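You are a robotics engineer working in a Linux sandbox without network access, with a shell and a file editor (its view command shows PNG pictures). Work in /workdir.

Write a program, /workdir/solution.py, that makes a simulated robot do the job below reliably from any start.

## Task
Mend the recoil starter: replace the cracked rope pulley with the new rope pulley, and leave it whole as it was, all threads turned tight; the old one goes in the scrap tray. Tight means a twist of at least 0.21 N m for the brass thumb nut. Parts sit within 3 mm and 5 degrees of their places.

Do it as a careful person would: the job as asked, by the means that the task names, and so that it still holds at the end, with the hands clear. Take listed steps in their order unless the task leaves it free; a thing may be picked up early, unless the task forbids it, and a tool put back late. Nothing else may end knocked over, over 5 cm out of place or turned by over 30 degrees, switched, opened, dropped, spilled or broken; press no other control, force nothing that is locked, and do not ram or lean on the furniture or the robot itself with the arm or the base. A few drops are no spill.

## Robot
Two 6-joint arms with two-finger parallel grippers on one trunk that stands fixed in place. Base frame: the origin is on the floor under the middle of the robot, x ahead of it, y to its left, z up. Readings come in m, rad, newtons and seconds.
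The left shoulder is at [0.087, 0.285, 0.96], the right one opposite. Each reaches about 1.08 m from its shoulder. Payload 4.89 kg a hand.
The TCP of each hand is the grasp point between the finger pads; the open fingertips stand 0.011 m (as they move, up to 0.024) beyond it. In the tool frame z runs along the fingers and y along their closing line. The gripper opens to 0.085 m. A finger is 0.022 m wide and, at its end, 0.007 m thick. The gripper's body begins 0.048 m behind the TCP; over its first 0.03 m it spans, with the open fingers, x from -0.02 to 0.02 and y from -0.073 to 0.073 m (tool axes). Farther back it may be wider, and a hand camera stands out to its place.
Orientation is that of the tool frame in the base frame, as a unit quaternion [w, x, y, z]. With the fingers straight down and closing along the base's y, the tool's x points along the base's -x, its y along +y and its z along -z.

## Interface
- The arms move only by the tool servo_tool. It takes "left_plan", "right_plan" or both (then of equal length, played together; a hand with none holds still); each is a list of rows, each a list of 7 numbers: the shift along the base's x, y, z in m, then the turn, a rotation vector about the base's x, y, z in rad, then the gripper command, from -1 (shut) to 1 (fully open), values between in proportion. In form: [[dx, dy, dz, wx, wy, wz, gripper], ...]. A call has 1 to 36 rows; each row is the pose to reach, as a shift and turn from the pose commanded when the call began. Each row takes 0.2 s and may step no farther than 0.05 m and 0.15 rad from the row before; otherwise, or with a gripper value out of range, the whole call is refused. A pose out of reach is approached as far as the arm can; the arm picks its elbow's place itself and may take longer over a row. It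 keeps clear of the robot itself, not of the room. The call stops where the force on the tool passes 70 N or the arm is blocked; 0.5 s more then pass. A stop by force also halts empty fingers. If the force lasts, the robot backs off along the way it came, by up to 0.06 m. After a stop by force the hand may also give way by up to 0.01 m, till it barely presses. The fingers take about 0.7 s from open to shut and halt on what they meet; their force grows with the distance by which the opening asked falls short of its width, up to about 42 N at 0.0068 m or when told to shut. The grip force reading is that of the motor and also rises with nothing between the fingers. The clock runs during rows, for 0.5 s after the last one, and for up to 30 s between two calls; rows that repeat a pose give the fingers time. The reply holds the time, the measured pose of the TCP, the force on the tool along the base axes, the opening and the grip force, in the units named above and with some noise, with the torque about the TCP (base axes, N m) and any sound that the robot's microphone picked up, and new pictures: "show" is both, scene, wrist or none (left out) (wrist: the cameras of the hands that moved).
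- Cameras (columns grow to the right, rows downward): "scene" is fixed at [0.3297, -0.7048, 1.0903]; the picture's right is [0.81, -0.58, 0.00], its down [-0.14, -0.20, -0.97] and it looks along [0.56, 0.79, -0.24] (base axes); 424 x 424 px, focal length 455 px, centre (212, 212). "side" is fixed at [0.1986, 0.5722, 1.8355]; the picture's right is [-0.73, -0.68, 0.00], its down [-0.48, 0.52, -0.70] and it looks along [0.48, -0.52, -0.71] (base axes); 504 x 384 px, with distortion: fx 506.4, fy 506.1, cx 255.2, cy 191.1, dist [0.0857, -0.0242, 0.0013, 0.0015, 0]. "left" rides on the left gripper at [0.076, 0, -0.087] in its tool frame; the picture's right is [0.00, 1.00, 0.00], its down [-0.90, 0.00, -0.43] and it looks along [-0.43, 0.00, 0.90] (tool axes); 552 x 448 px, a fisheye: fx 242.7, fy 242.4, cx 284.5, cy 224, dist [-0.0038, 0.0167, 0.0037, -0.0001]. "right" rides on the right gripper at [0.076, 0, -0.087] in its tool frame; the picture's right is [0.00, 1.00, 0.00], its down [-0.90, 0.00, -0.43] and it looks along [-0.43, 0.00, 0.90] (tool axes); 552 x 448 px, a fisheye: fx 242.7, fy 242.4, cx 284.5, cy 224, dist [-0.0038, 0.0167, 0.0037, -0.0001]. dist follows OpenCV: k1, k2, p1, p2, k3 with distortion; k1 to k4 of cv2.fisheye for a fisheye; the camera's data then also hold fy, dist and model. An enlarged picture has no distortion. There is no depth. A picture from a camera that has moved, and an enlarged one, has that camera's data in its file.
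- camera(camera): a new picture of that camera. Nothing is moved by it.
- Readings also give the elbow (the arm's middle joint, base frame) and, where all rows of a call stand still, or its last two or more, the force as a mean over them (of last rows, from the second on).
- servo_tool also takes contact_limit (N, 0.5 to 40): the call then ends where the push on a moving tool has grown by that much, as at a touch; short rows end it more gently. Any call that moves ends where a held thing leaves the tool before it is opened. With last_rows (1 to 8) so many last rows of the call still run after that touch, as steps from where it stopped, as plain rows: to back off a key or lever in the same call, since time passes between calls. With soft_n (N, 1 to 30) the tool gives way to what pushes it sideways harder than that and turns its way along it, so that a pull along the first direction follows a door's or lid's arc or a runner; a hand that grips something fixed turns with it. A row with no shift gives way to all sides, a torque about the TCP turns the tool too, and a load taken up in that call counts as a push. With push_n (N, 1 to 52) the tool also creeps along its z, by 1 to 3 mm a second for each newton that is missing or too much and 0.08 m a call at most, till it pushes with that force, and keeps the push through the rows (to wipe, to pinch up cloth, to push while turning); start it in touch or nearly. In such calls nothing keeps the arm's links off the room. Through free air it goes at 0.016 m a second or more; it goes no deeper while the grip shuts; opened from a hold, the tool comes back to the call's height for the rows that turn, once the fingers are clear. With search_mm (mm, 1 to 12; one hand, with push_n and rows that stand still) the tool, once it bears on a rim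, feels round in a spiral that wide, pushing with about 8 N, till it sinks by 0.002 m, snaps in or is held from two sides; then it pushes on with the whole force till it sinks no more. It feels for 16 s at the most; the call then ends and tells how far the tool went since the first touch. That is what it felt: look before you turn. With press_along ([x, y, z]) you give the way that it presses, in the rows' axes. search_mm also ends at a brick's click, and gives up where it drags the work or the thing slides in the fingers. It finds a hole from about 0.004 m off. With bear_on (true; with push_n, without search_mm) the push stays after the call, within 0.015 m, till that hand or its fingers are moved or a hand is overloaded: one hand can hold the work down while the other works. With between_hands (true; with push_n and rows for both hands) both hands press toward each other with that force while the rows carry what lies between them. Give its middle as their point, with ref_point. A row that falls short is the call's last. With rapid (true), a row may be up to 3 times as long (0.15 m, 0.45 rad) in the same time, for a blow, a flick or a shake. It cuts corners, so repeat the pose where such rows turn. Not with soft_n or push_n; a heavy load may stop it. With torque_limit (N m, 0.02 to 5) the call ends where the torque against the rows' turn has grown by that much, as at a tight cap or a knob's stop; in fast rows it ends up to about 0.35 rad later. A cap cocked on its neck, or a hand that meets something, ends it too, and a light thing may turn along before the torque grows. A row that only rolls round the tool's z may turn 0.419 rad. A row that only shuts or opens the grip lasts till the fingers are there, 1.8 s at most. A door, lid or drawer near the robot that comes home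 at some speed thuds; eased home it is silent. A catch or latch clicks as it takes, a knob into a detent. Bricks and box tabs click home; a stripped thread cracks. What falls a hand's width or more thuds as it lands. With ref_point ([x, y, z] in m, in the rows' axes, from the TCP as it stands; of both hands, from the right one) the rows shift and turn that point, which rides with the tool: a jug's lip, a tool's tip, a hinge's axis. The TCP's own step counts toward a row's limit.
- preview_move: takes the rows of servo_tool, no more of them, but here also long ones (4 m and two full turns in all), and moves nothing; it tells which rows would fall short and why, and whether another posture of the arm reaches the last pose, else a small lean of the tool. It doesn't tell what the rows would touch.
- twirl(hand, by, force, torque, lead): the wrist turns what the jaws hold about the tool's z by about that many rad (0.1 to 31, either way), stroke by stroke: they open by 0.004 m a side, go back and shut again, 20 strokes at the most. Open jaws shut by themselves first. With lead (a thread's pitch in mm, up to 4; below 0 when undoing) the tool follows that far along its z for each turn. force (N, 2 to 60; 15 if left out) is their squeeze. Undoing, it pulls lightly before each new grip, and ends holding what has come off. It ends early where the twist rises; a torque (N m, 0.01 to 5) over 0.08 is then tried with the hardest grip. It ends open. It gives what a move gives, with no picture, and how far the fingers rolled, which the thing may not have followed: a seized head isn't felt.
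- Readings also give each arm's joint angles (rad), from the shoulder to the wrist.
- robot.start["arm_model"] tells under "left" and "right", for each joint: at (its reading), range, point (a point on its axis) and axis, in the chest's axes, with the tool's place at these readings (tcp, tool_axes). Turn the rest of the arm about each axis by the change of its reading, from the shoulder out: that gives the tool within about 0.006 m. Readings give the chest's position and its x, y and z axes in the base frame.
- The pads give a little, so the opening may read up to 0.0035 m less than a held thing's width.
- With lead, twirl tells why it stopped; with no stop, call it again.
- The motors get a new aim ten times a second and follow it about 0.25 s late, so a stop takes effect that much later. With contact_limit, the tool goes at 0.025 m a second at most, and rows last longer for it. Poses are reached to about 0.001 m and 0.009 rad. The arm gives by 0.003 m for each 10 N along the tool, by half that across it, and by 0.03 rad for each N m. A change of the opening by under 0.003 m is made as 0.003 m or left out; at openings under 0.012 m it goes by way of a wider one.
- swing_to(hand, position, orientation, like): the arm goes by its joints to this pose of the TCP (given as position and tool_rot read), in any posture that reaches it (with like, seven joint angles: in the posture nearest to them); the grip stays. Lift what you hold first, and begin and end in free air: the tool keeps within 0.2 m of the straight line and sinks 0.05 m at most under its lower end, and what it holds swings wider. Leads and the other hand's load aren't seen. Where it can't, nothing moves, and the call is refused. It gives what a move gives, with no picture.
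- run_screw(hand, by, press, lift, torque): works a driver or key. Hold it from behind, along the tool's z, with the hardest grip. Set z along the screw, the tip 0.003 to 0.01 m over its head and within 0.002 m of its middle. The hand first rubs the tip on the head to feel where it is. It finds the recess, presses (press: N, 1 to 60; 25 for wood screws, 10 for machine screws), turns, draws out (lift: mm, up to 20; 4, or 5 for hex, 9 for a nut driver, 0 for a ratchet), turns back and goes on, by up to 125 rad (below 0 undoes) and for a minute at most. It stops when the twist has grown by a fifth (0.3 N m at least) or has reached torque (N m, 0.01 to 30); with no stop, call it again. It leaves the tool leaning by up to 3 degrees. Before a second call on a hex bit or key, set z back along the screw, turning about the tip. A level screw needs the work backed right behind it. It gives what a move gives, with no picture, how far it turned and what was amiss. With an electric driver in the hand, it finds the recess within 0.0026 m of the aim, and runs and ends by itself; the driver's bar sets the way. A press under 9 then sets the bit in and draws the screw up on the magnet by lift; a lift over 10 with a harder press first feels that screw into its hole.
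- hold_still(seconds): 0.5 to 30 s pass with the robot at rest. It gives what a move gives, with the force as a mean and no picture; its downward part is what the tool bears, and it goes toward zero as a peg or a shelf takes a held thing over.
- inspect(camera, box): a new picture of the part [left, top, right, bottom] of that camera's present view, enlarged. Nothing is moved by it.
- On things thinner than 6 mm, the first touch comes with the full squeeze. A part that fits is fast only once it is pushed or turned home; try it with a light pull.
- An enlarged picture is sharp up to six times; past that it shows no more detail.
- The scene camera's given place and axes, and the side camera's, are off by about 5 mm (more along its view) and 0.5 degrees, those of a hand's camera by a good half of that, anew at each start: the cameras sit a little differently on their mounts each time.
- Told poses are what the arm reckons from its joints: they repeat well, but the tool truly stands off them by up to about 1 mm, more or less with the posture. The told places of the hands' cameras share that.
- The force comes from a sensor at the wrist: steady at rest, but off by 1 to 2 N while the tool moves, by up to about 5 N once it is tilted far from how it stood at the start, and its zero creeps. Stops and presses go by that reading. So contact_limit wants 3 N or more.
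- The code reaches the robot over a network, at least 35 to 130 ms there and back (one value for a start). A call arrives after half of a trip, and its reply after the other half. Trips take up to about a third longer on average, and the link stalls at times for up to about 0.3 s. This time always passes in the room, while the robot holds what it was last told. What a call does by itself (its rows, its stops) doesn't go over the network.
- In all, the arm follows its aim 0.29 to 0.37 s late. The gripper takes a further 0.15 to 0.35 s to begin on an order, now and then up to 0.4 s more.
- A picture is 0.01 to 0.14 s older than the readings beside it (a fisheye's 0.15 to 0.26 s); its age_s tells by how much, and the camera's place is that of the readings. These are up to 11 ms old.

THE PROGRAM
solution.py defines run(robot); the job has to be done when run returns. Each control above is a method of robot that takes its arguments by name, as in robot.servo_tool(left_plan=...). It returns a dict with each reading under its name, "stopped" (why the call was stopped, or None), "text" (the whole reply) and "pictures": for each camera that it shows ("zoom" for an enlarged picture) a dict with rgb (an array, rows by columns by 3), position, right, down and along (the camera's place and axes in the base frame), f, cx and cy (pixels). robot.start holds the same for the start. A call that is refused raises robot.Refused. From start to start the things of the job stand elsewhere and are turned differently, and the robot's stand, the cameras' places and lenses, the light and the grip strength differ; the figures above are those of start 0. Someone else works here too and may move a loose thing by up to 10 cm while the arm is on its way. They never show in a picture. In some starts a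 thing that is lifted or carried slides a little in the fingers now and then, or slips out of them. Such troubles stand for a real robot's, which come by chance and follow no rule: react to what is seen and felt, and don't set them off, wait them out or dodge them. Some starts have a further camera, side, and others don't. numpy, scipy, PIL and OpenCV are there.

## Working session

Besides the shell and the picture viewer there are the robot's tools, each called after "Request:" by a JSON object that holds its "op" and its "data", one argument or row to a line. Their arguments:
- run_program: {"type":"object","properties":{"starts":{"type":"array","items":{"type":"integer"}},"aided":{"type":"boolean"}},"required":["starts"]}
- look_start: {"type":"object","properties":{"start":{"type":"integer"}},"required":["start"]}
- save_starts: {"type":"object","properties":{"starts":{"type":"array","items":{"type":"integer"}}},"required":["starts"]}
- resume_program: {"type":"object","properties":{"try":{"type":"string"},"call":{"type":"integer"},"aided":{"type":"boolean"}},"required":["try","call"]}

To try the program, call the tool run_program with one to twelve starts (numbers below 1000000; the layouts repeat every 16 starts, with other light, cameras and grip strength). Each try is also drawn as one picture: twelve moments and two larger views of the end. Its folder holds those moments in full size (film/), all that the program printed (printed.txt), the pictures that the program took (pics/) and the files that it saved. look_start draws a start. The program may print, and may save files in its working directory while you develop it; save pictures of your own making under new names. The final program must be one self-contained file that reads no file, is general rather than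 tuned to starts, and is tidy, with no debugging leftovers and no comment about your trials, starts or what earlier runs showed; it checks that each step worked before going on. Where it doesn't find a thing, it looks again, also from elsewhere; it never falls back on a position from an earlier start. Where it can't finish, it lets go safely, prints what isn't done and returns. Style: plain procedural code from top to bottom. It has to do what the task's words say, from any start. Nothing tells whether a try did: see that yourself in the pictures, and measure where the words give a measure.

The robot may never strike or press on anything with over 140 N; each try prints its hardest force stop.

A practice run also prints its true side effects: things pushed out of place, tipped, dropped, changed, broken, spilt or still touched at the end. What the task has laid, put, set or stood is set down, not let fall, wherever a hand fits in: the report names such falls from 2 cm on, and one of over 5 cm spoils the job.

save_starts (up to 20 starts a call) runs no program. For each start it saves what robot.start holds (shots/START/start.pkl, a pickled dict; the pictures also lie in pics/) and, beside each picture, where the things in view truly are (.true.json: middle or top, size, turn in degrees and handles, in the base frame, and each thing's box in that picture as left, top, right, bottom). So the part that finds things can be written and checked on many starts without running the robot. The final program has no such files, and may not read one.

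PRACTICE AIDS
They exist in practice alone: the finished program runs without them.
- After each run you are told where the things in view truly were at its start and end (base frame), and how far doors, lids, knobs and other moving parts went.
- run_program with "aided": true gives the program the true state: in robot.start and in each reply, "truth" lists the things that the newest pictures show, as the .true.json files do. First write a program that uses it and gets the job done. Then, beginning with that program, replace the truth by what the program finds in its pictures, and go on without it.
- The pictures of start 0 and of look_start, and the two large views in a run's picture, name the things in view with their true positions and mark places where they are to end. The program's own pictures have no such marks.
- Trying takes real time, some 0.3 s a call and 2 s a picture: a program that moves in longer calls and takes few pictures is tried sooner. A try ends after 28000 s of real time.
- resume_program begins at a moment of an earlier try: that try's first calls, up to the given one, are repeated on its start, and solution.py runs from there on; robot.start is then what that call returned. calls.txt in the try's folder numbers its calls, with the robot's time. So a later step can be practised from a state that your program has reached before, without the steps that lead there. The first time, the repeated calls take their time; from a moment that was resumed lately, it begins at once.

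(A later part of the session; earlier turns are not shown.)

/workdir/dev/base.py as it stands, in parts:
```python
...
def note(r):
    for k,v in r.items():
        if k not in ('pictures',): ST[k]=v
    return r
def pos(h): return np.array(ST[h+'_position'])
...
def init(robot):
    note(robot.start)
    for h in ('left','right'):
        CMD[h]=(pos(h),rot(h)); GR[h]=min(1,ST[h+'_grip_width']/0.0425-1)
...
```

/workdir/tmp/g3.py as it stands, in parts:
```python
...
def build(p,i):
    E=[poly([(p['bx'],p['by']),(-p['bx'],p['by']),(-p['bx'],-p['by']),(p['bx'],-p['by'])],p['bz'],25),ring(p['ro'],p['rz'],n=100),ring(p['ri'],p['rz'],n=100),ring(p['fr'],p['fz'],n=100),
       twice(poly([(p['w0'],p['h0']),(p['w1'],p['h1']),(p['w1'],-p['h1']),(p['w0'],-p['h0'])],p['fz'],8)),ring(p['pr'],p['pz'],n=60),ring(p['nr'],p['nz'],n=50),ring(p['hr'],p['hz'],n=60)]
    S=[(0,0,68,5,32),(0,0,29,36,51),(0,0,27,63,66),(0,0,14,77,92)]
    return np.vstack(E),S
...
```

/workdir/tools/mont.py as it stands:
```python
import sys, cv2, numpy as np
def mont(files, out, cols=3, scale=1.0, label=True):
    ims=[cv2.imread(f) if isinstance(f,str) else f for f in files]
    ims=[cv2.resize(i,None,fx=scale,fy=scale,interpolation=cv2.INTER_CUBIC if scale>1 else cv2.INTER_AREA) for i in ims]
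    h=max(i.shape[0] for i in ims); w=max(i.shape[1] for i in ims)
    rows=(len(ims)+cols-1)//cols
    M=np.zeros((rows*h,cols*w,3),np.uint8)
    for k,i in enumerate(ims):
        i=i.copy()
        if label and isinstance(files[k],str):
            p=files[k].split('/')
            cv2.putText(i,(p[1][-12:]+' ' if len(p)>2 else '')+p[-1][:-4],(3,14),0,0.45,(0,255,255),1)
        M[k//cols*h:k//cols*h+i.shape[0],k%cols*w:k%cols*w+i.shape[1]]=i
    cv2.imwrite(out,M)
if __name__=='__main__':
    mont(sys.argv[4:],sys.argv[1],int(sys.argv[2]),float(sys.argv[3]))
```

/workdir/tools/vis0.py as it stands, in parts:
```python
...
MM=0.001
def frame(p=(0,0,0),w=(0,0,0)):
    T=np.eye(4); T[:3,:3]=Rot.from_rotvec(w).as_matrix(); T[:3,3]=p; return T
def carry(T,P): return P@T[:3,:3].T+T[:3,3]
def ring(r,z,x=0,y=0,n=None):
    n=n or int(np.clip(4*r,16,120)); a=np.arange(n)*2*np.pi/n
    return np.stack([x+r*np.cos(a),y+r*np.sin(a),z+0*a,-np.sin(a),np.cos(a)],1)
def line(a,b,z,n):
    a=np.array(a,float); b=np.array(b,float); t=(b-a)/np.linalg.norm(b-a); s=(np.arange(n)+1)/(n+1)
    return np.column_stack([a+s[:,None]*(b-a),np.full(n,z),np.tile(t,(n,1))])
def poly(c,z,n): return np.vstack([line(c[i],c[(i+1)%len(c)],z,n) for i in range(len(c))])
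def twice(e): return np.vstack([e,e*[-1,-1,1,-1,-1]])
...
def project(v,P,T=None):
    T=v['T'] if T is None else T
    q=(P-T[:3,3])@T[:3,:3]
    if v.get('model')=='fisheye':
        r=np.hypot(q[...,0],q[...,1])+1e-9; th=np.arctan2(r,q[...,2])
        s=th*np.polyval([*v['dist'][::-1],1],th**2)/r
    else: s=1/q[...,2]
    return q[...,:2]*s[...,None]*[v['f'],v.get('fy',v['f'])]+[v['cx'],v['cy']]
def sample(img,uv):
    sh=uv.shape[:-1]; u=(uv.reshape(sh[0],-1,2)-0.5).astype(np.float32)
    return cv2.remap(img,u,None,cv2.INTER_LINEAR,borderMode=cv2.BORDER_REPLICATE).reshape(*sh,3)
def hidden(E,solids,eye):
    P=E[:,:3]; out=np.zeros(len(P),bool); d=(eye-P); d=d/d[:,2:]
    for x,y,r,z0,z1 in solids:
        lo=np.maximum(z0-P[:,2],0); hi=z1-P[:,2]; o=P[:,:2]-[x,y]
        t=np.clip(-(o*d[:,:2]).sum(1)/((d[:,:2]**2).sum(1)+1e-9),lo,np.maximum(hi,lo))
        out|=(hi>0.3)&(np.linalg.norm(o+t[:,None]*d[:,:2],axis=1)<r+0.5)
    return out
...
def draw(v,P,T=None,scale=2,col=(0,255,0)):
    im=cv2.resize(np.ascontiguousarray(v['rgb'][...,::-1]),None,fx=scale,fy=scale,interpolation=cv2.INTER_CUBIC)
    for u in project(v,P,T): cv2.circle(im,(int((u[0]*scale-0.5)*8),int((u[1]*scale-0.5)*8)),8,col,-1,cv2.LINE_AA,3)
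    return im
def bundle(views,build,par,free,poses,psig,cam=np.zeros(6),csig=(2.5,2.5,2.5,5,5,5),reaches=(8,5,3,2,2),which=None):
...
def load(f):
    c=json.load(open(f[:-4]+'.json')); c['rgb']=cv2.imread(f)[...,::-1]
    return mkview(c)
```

```bash
cd /workdir; export OMP_NUM_THREADS=1; cat >> tools/vis0.py <<'EOF'
def fixed(v,cam): 
    v=dict(v); v['T']=v['T']@frame(cam[:3]*MM,cam[3:]*MM); return v
def orth(v,c,half,res,yaw=0,grid=0.005):
    n=int(2*half/res); a=(np.arange(n)-n/2+0.5)*res; X,Y=np.meshgrid(a,-a)
    P=carry(frame(c,[0,0,yaw]),np.stack([X,Y,0*X],-1)); im=np.ascontiguousarray(sample(v['rgb'].astype(np.float32),project(v,P))[...,::-1]).astype(np.uint8)
    o=im.copy()
    for k in range(-int(half/grid),int(half/grid)+1):
        p=int(round(n/2-0.5+k*grid/res)); col=(0,255,255) if k==0 else (255,255,0)
        cv2.line(o,(p,0),(p,n),col,1); cv2.line(o,(0,p),(n,p),col,1)
    return cv2.addWeighted(im,0.7,o,0.3,0)
EOF
cat > tmp/g4.py <<'EOF'
import sys; sys.path.insert(0,'tools')
from vis0 import *
from mont import mont
cam=np.load('tmp/cam0.npy')
v=fixed(load('runs/008_start0/pics/086_zoom.png'),cam)
w=fixed(load('runs/008_start0/pics/082_zoom.png'),cam)
c=np.array([0.8548,0.1395])
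mont([orth(v,[*c,0.799],0.035,0.0001),orth(v,[*c,0.808],0.035,0.0001),orth(w,[*c,0.808],0.035,0.0001),orth(fixed(load('runs/010_start0/pics/154_zoom.png'),cam),[*c,0.766],0.07,0.0002,grid=0.01)],'tmp/a.png',2)
EOF
python3 tmp/g4.py
```

```text
(no output)
```

View /workdir/tmp/a.png

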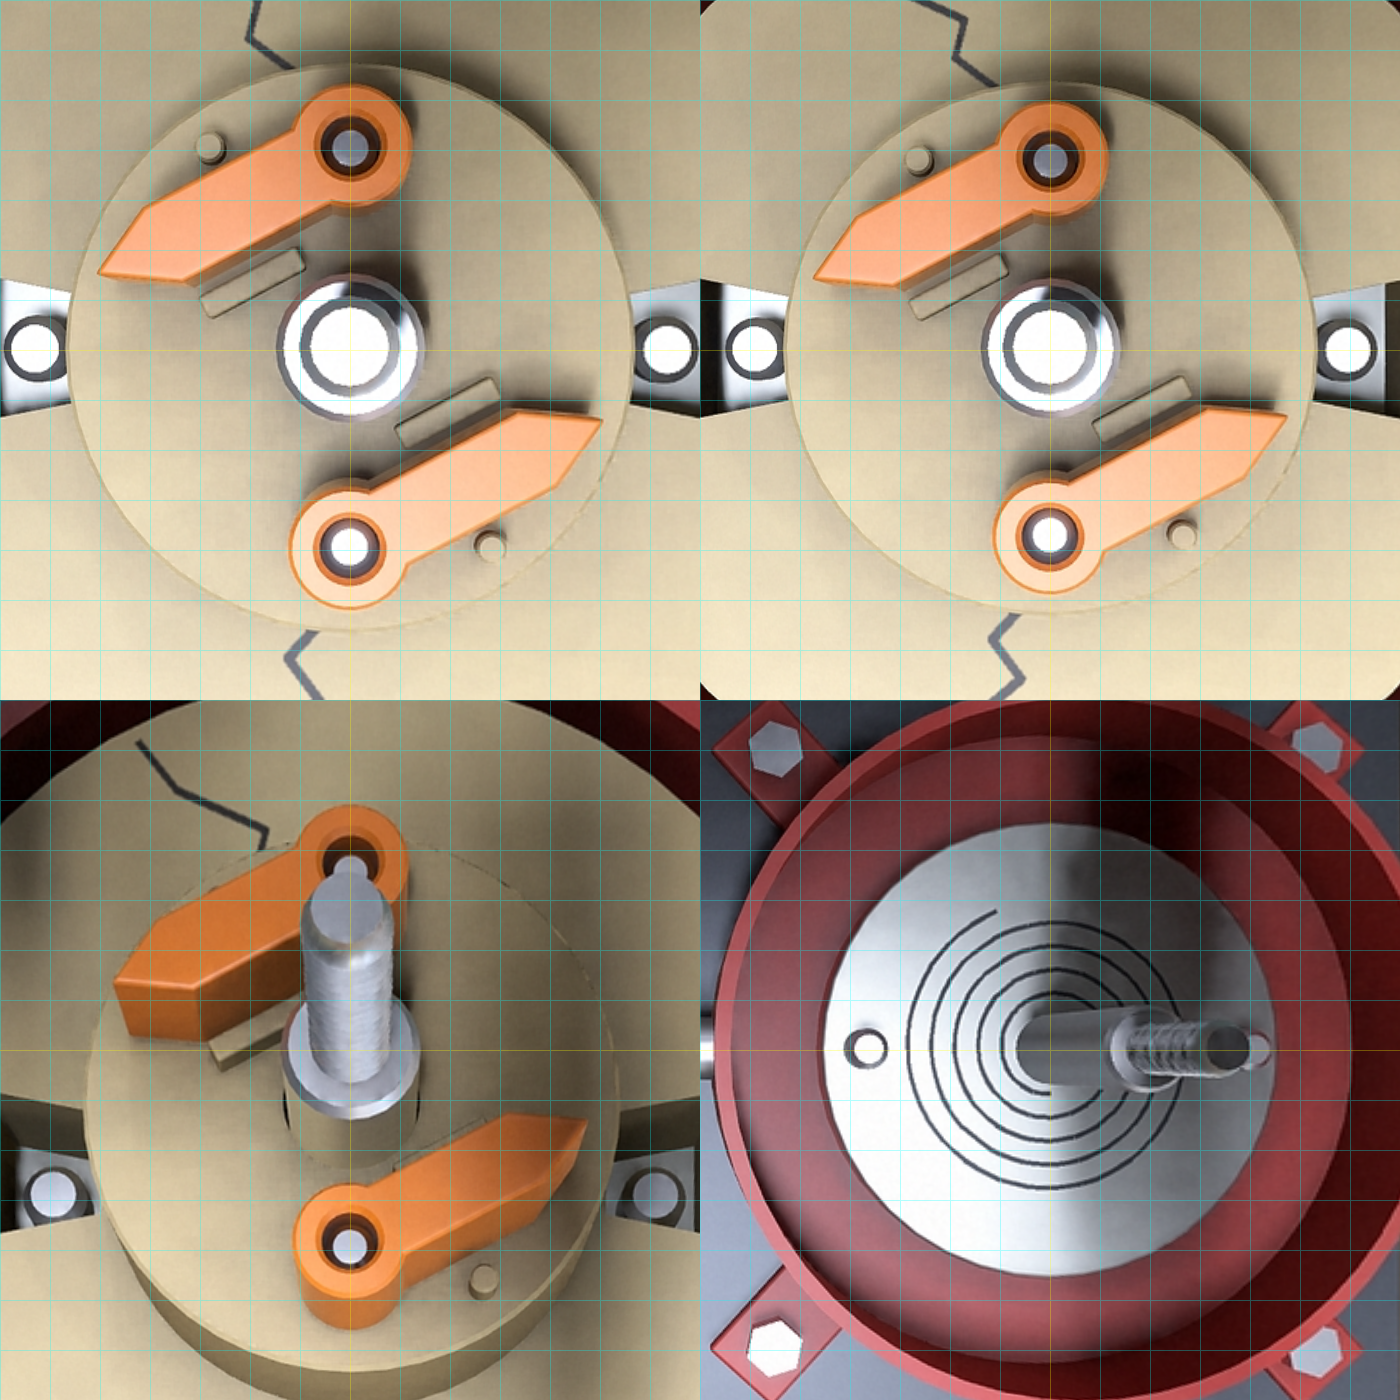

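```bash
cd /workdir; cat > dev/e5.py <<'EOF'
def run(robot):
    init(robot); h='left'
    def st(rr,**kw):
        r=note(robot.servo_tool(left_plan=[[*map(float,q),0,0,0,1.0] for q in rr],**kw)); return pos(h)*1000
    c=np.array([0.855,0.14,0.93]); d=c-pos(h); n=12
    st([d*k/n for k in range(1,n+1)]+[d]); cmd=c*1000
    def show(tag,L): print(tag,' '.join('(%.1f %.1f %.1f)'%tuple(l) for l in L))
    show('hold',[st([[0,0,0]]*2)-cmd for k in range(8)])
    L=[]
    for k in range(8):
        s=np.array([0,0,-0.002 if k<4 else 0.002]); cmd=cmd+s*1000; L.append(st([s,s])-cmd)
    show('z2',L); L=[]
    for k in range(8):
        s=np.array([0.0002,0.0002,0]); cmd=cmd+s*1000; L.append(st([s,s])-cmd)
    show('xy.2',L); L=[]
    for k in range(10):
        s=np.array([0,0,-0.02 if k%2==0 else 0.02]); cmd=cmd+s*1000; L.append(st([s,s])-cmd)
    show('z20',L); L=[]
    for k in range(8):
        s=np.array([0,0,-0.02 if k%2==0 else 0.02]); cmd=cmd+s*1000; L.append(st([s*j/8 for j in range(1,9)],contact_limit=4)-cmd)
    show('z20slow',L); L=[]
    for k in range(8):
        s=np.array([0.05,0.05,0.02])*(-1 if k%2==0 else 1); cmd=cmd+s*1000; L.append(st([s/2,s])-cmd); L.append(st([[0,0,0]])-cmd)
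    show('xyz',L); L=[]
    for k in range(6):
        note(robot.hold_still(seconds=2)); L.append(pos(h)*1000-cmd)
    show('still',L)
    print(robot.start['arm_model']['left'])
EOF
cat dev/base.py dev/e5.py > solution.py
```

```text
(no output)
```

Request:
{"op": "run_program", "data": {
  "starts": [0],
  "aided": true
}}

```text
start 0: the program ran to its end; ended at 93 s after 65 calls; force stops 0; side effects: none; picture: runs/013_start0/film.png
truly, at the start (base frame, m): new rope pulley middle [0.928, -0.298, 0.766], turned -67.0 degrees; pawl middle [0.864, 0.126, 0.802], turned 28.0 degrees; pawl middle [0.846, 0.154, 0.802], turned -152.0 degrees; friction plate middle [0.855, 0.14, 0.816], turned -90.0 degrees; brass thumb nut middle [0.855, 0.14, 0.83], turned -90.0 degrees; cracked rope pulley middle [0.855, 0.14, 0.786], turned -90.0 degrees; scrap top [0.806, -0.07, 0.75], turned 59.0 degrees; scrap tray middle [0.806, -0.07, 0.759], turned 59.0 degrees; starter housing middle [0.855, 0.14, 0.789], turned -90.0 degrees
truly, at the end (base frame, m): new rope pulley middle [0.928, -0.298, 0.766], turned -67.0 degrees; pawl middle [0.864, 0.126, 0.802], turned 28.0 degrees; pawl middle [0.846, 0.154, 0.802], turned -152.0 degrees; friction plate middle [0.855, 0.14, 0.816], turned -90.0 degrees; brass thumb nut middle [0.855, 0.14, 0.83], turned -90.0 degrees; cracked rope pulley middle [0.855, 0.14, 0.786], turned -90.0 degrees; scrap top [0.806, -0.07, 0.75], turned 59.0 degrees; starter housing middle [0.855, 0.14, 0.789], turned -90.0 degrees; starter board middle [0.855, -0.06, 0.743], turned -90.0 degrees; scrap tray middle [0.806, -0.07, 0.759], turned 59.0 degrees; recoil starter leaflet middle [1.138, 0.017, 0.873],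 turned -80.0 degrees
hold (-1.0 0.5 0.3) (-1.0 0.5 0.3) (-1.0 0.5 0.2) (-1.0 0.5 0.3) (-1.0 0.5 0.3) (-1.0 0.5 0.3) (-1.0 0.5 0.3) (-1.0 0.5 0.3)
z2 (-0.1 -0.2 0.1) (-0.2 0.0 0.1) (-0.5 -0.2 0.2) (-0.5 -0.2 0.1) (-0.3 0.0 0.1) (-0.1 0.0 0.0) (-0.3 -0.2 0.1) (-0.3 -0.1 0.2)
xy.2 (-0.5 -0.3 0.0) (0.0 0.1 -0.2) (-0.2 -0.1 -0.1) (-0.4 -0.3 -0.1) (-0.1 0.4 0.1) (-0.4 0.2 0.1) (-0.5 0.0 0.1) (-0.7 -0.2 0.1)
z20 (-0.3 0.5 0.2) (-0.3 0.9 0.3) (-0.2 0.7 0.5) (-0.2 0.7 0.6) (-0.2 0.5 0.4) (-0.4 0.7 0.7) (-0.2 0.7 0.2) (-0.0 0.7 0.2) (-0.4 0.5 0.3) (-0.2 0.7 0.4)
z20slow (-0.0 0.6 0.5) (-0.3 0.7 0.2) (-0.2 0.6 0.3) (-0.5 0.6 0.3) (-0.3 0.6 0.5) (-0.3 0.6 0.2) (-0.3 0.5 0.2) (-0.6 0.5 0.3)
xyz (-0.1 1.1 -0.1) (-0.5 0.4 0.1) (-1.1 0.7 0.4) (-0.6 0.6 0.1) (-0.1 0.8 0.1) (-0.6 0.3 0.0) (-0.4 0.3 0.7) (-0.4 0.3 0.6) (-0.4 0.4 -0.4) (-0.3 0.3 0.0) (-0.3 0.6 0.8) (-0.4 0.8 0.7) (-1.0 0.8 0.4) (-0.5 0.4 0.4) (-0.0 0.6 0.6) (-0.1 0.4 0.6)
still (-0.1 0.5 0.5) (-0.1 0.5 0.5) (-0.1 0.5 0.5) (-0.1 0.4 0.5) (-0.1 0.5 0.5) (-0.1 0.5 0.5)
{'at': [-0.19862, 0.19879, 0.0, 1.70746, 1.90677, 1.57045, -0.20001], 'range': [[-2.96706, 2.96706], [-1.65806, 1.95477], [0.0, 0.0], [0.03491, 2.86234], [-1.15192, 4.76475], [-2.96706, 2.96706], [-3.05433, 3.05433]], 'point': [[0.06, 0.42, 0.0], [0.0872, 0.2847, 0.0], [0.0872, 0.2847, 0.0], [0.1437, 0.4297, 0.4166], [0.5066, 0.5027, 0.2876], [0.5316, 0.3782, 0.2876], [0.6297, 0.3979, 0.1876]], 'axis': [[0.0, 0.0, -1.0], [-0.1973, 0.9803, 0.0], [0.0, 0.0, 0.0], [-0.1973, 0.9803, 0.0], [0.1973, -0.9803, 0.0], [0.9803, 0.1973, 0.0005], [-0.0006, 0.0002, 1.0]], 'slides': [False, False, False, False, False, False, False], 'tcp': [0.6298, 0.3979, 0.0456], 'tool_axes': [[-1.0, 0.0015, -0.0006], [0.0015, 1.0, -0.0002], [0.0006, -0.0002, -1.0]]}
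```

```bash
cd /workdir; export OMP_NUM_THREADS=1; cat > tmp/g5.py <<'EOF'
import sys; sys.path.insert(0,'tools')
from vis0 import *
from mont import mont
cam=np.load('tmp/cam0.npy'); Z=(1e-3,)*6
def V(r,*ns): return [fixed(load(f'runs/{r}_start0/pics/{n:03d}_zoom.png'),cam) for n in ns]
ims=[]
def go(name,vs,build,par,poses,free,which=None,ps=(3,3,0.01,1,1,100),re=(12,8,5,3)):
    _,Ts,p,e=bundle(vs,build,par,[],poses,ps,csig=Z,reaches=re,which=which)
    _,Ts,p,e=bundle(vs,build,par,free,Ts,ps,csig=Z,reaches=(4,3,2),which=which)
    print(name,[ (T[:3,3]*1000).round(1).tolist()+[round(float(np.degrees(np.arctan2(T[1,0],T[0,0]))),1)] for T in Ts],round(e,2),{k:round(float(p[k]),2) for k in free})
    v=vs[0]; E,S=build(p,0); E=E[~hidden(E,S,carry(np.linalg.inv(Ts[0]),v['T'][:3,3])/MM)]; ims.append(draw(v,carry(Ts[0],E[:,:3]*MM),None,1.1))
def pawl(p,i):
    z=p['z']; c=[(4,-p['w']),(p['s'],-p['w']),(p['t'],p['ty']),(p['s2'],p['w']),(4,p['w'])]
    b=ring(p['r'],z,n=32); b=b[b[:,0]<3.3] if False else b[5:28]
    return np.vstack([b]+[line(c[k],c[k+1],z,10) for k in range(4)]+[ring(p['b'],z,n=20)]),[]
par=dict(z=10.8,w=4,s=19.6,s2=19.6,t=26.5,ty=-0.7,r=5.7,b=3.4)
go('pawl',V('008',86,82,84,86,82,84),pawl,par,[frame([0.8548,0.1585,0.797],[0,0,np.radians(208)]),frame([0.8548,0.1205,0.797],[0,0,np.radians(28)])],list(par),which=[0,0,0,1,1,1],re=(6,4,3))
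def nut(p,i): return np.vstack([ring(p['r'],15,n=50),ring(p['b'],15,n=24),ring(p['r0'],0,n=50)[18:33]]),[]
par=dict(r=13.6,b=4.5,r0=14)
go('nut',V('008',55),nut,par,[frame([0.8,0.301,0.74])],list(par))
def plate(p,i): return np.vstack([ring(p['r'],3,n=70),ring(p['b'],14,n=24),ring(p['h'],14,n=40),ring(p['h0'],3,n=50)[16:35]]),[(0,0,11,3,14)]
par=dict(r=26.6,b=4.75,h=11.7,h0=12)
import re
print([l[:200] for l in open('runs/008_start0/printed.txt') if 'friction' in l][-1])
v=V('008',75)[0]; print(v['T'][:3,3])
go('plate',[v],plate,par,[frame([0.875,0.31,0.74])],list(par),re=(30,20,12,8,5,3))
def pul(p,i): return np.vstack([ring(58,15,n=100),ring(p['h'],p['hz'],n=60),ring(p['b'],p['hz'],n=30),ring(p['p'],p['pz'],0,19,n=12),ring(p['p'],p['pz'],0,-19,n=12),twice(poly([(30,5.95),(43.6,8.65),(43.6,-8.65),(30,-5.95)],15,8))]),[(0,0,28.5,15,30)]
par=dict(h=29,hz=30.5,b=7.5,p=1.75,pz=40)
go('pulley',V('010',170),pul,par,[frame([0.855,0.14,0.766])],['h','hz','p','pz'])
go('pulley',V('010',151),pul,par,[frame([0.806,-0.07,0.75])],['h','hz','b'])
def tray(p,i):
    a,b,z=p['a'],p['b'],p['z']; return np.vstack([line((a,-60),(a,60),z,20),line((-a,-60),(-a,60),z,20),line((-65,b),(65,b),z,20),line((-65,-b),(65,-b),z,20)]),[]
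par=dict(a=80,b=75,z=26)
go('tray',V('010',151),tray,par,[frame([0.806,-0.07,0.746],[0,0,np.radians(59)])],['a','b'])
mont(ims,'tmp/a.png',3)
EOF
python3 tmp/g5.py; python3 - <<'EOF'
import pickle
for s in range(16):
    d=pickle.load(open(f'/workdir/shots/{s}/start.pkl','rb')); print(s,d['chest position'],d['left_position'],d['right_position'],list(d['pictures']))
EOF
```

```text
pawl [[854.9, 158.7, 797.0, -152.4], [854.8, 120.7, 797.0, 27.8]] 0.22 {'z': 10.38, 'w': 3.92, 's': 20.13, 's2': 20.0, 't': 26.89, 'ty': -0.46, 'r': 5.82, 'b': 3.47}
nut [[799.3, 301.0, 740.0, 1.1]] 0.28 {'r': 13.56, 'b': 4.18, 'r0': 13.36}
    {'name': 'friction plate', 'centre': [0.869, 0.311, 0.747], 'size': [0.054, 0.054, 0.014], 'yaw': -90.0, 'tilt': 0, 'foot_top_z': [0.74, 0.754]}

[0.79 0.31 0.92]
plate [[869.1, 310.3, 740.0, -3.8]] 0.15 {'r': 26.52, 'b': 4.94, 'h': 11.57, 'h0': 11.88}
pulley [[855.0, 139.7, 766.0, 0.4]] 0.18 {'h': 28.95, 'hz': 30.31, 'p': 1.66, 'pz': 39.8}
pulley [[805.4, -69.6, 750.0, -0.8]] 0.11 {'h': 28.82, 'hz': 30.66, 'b': 7.18}
tray [[805.3, -70.7, 746.0, 59.1]] 0.03 {'a': 79.61, 'b': 74.13}
0 [-0.0001, -0.0, 0.96] [0.6302, 0.3975, 1.0053] [0.5644, -0.2473, 1.0382] ['scene', 'right', 'left', 'side']
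1 [-0.0002, 0.0, 0.96] [0.6558, 0.336, 1.0005] [0.5492, -0.1108, 1.0917] ['scene', 'right', 'left', 'side']
2 [0.0001, 0.0002, 0.9598] [0.5554, 0.3303, 0.9992] [0.5536, -0.0901, 1.0228] ['scene', 'right', 'left', 'side']
3 [0.0, 0.0003, 0.96] [0.4906, 0.2707, 1.085] [0.5239, -0.1991, 1.0534] ['scene', 'right', 'left', 'side']
4 [-0.0001, -0.0001, 0.96] [0.6364, 0.3872, 1.0221] [0.558, -0.0611, 1.0266] ['scene', 'right', 'left', 'side']
5 [0.0002, 0.0001, 0.9599] [0.5874, 0.3437, 1.0433] [0.6382, -0.155, 0.9935] ['scene', 'right', 'left', 'side']
6 [0.0001, 0.0, 0.9599] [0.5523, 0.4422, 1.057] [0.6036, -0.129, 1.038] ['scene', 'right', 'left', 'side']
7 [-0.0001, 0.0002, 0.96] [0.5711, 0.3452, 1.0581] [0.5494, -0.1116, 1.0967] ['scene', 'right', 'left', 'side']
8 [0.0001, -0.0002, 0.9601] [0.5268, 0.2896, 1.1019] [0.5404, -0.1476, 1.0561] ['scene', 'right', 'left', 'side']
9 [0.0001, -0.0, 0.96] [0.5759, 0.3057, 0.9939] [0.6581, -0.1809, 1.0304] ['scene', 'right', 'left', 'side']
10 [-0.0001, 0.0, 0.96] [0.5183, 0.3535, 1.0211] [0.6675, -0.1831, 1.0041] ['scene', 'right', 'left', 'side']
11 [0.0001, -0.0002, 0.9599] [0.6391, 0.2991, 1.037] [0.544, -0.136, 1.0019] ['scene', 'right', 'left', 'side']
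12 [-0.0001, 0.0, 0.9601] [0.5986, 0.3578, 1.0947] [0.6956, -0.3048, 1.0154] ['scene', 'right', 'left', 'side']
13 [-0.0, 0.0001, 0.96] [0.633, 0.3025, 0.9975] [0.5755, -0.1747, 1.0206] ['scene', 'right', 'left', 'side']
14 [-0.0, 0.0, 0.96] [0.6545, 0.4575, 1.0931] [0.5942, -0.1762, 1.1018] ['scene', 'right', 'left', 'side']
15 [0.0, -0.0001, 0.96] [0.5592, 0.2185, 1.0451] [0.5414, -0.1457, 1.0426] ['scene', 'right', 'left', 'side']
```

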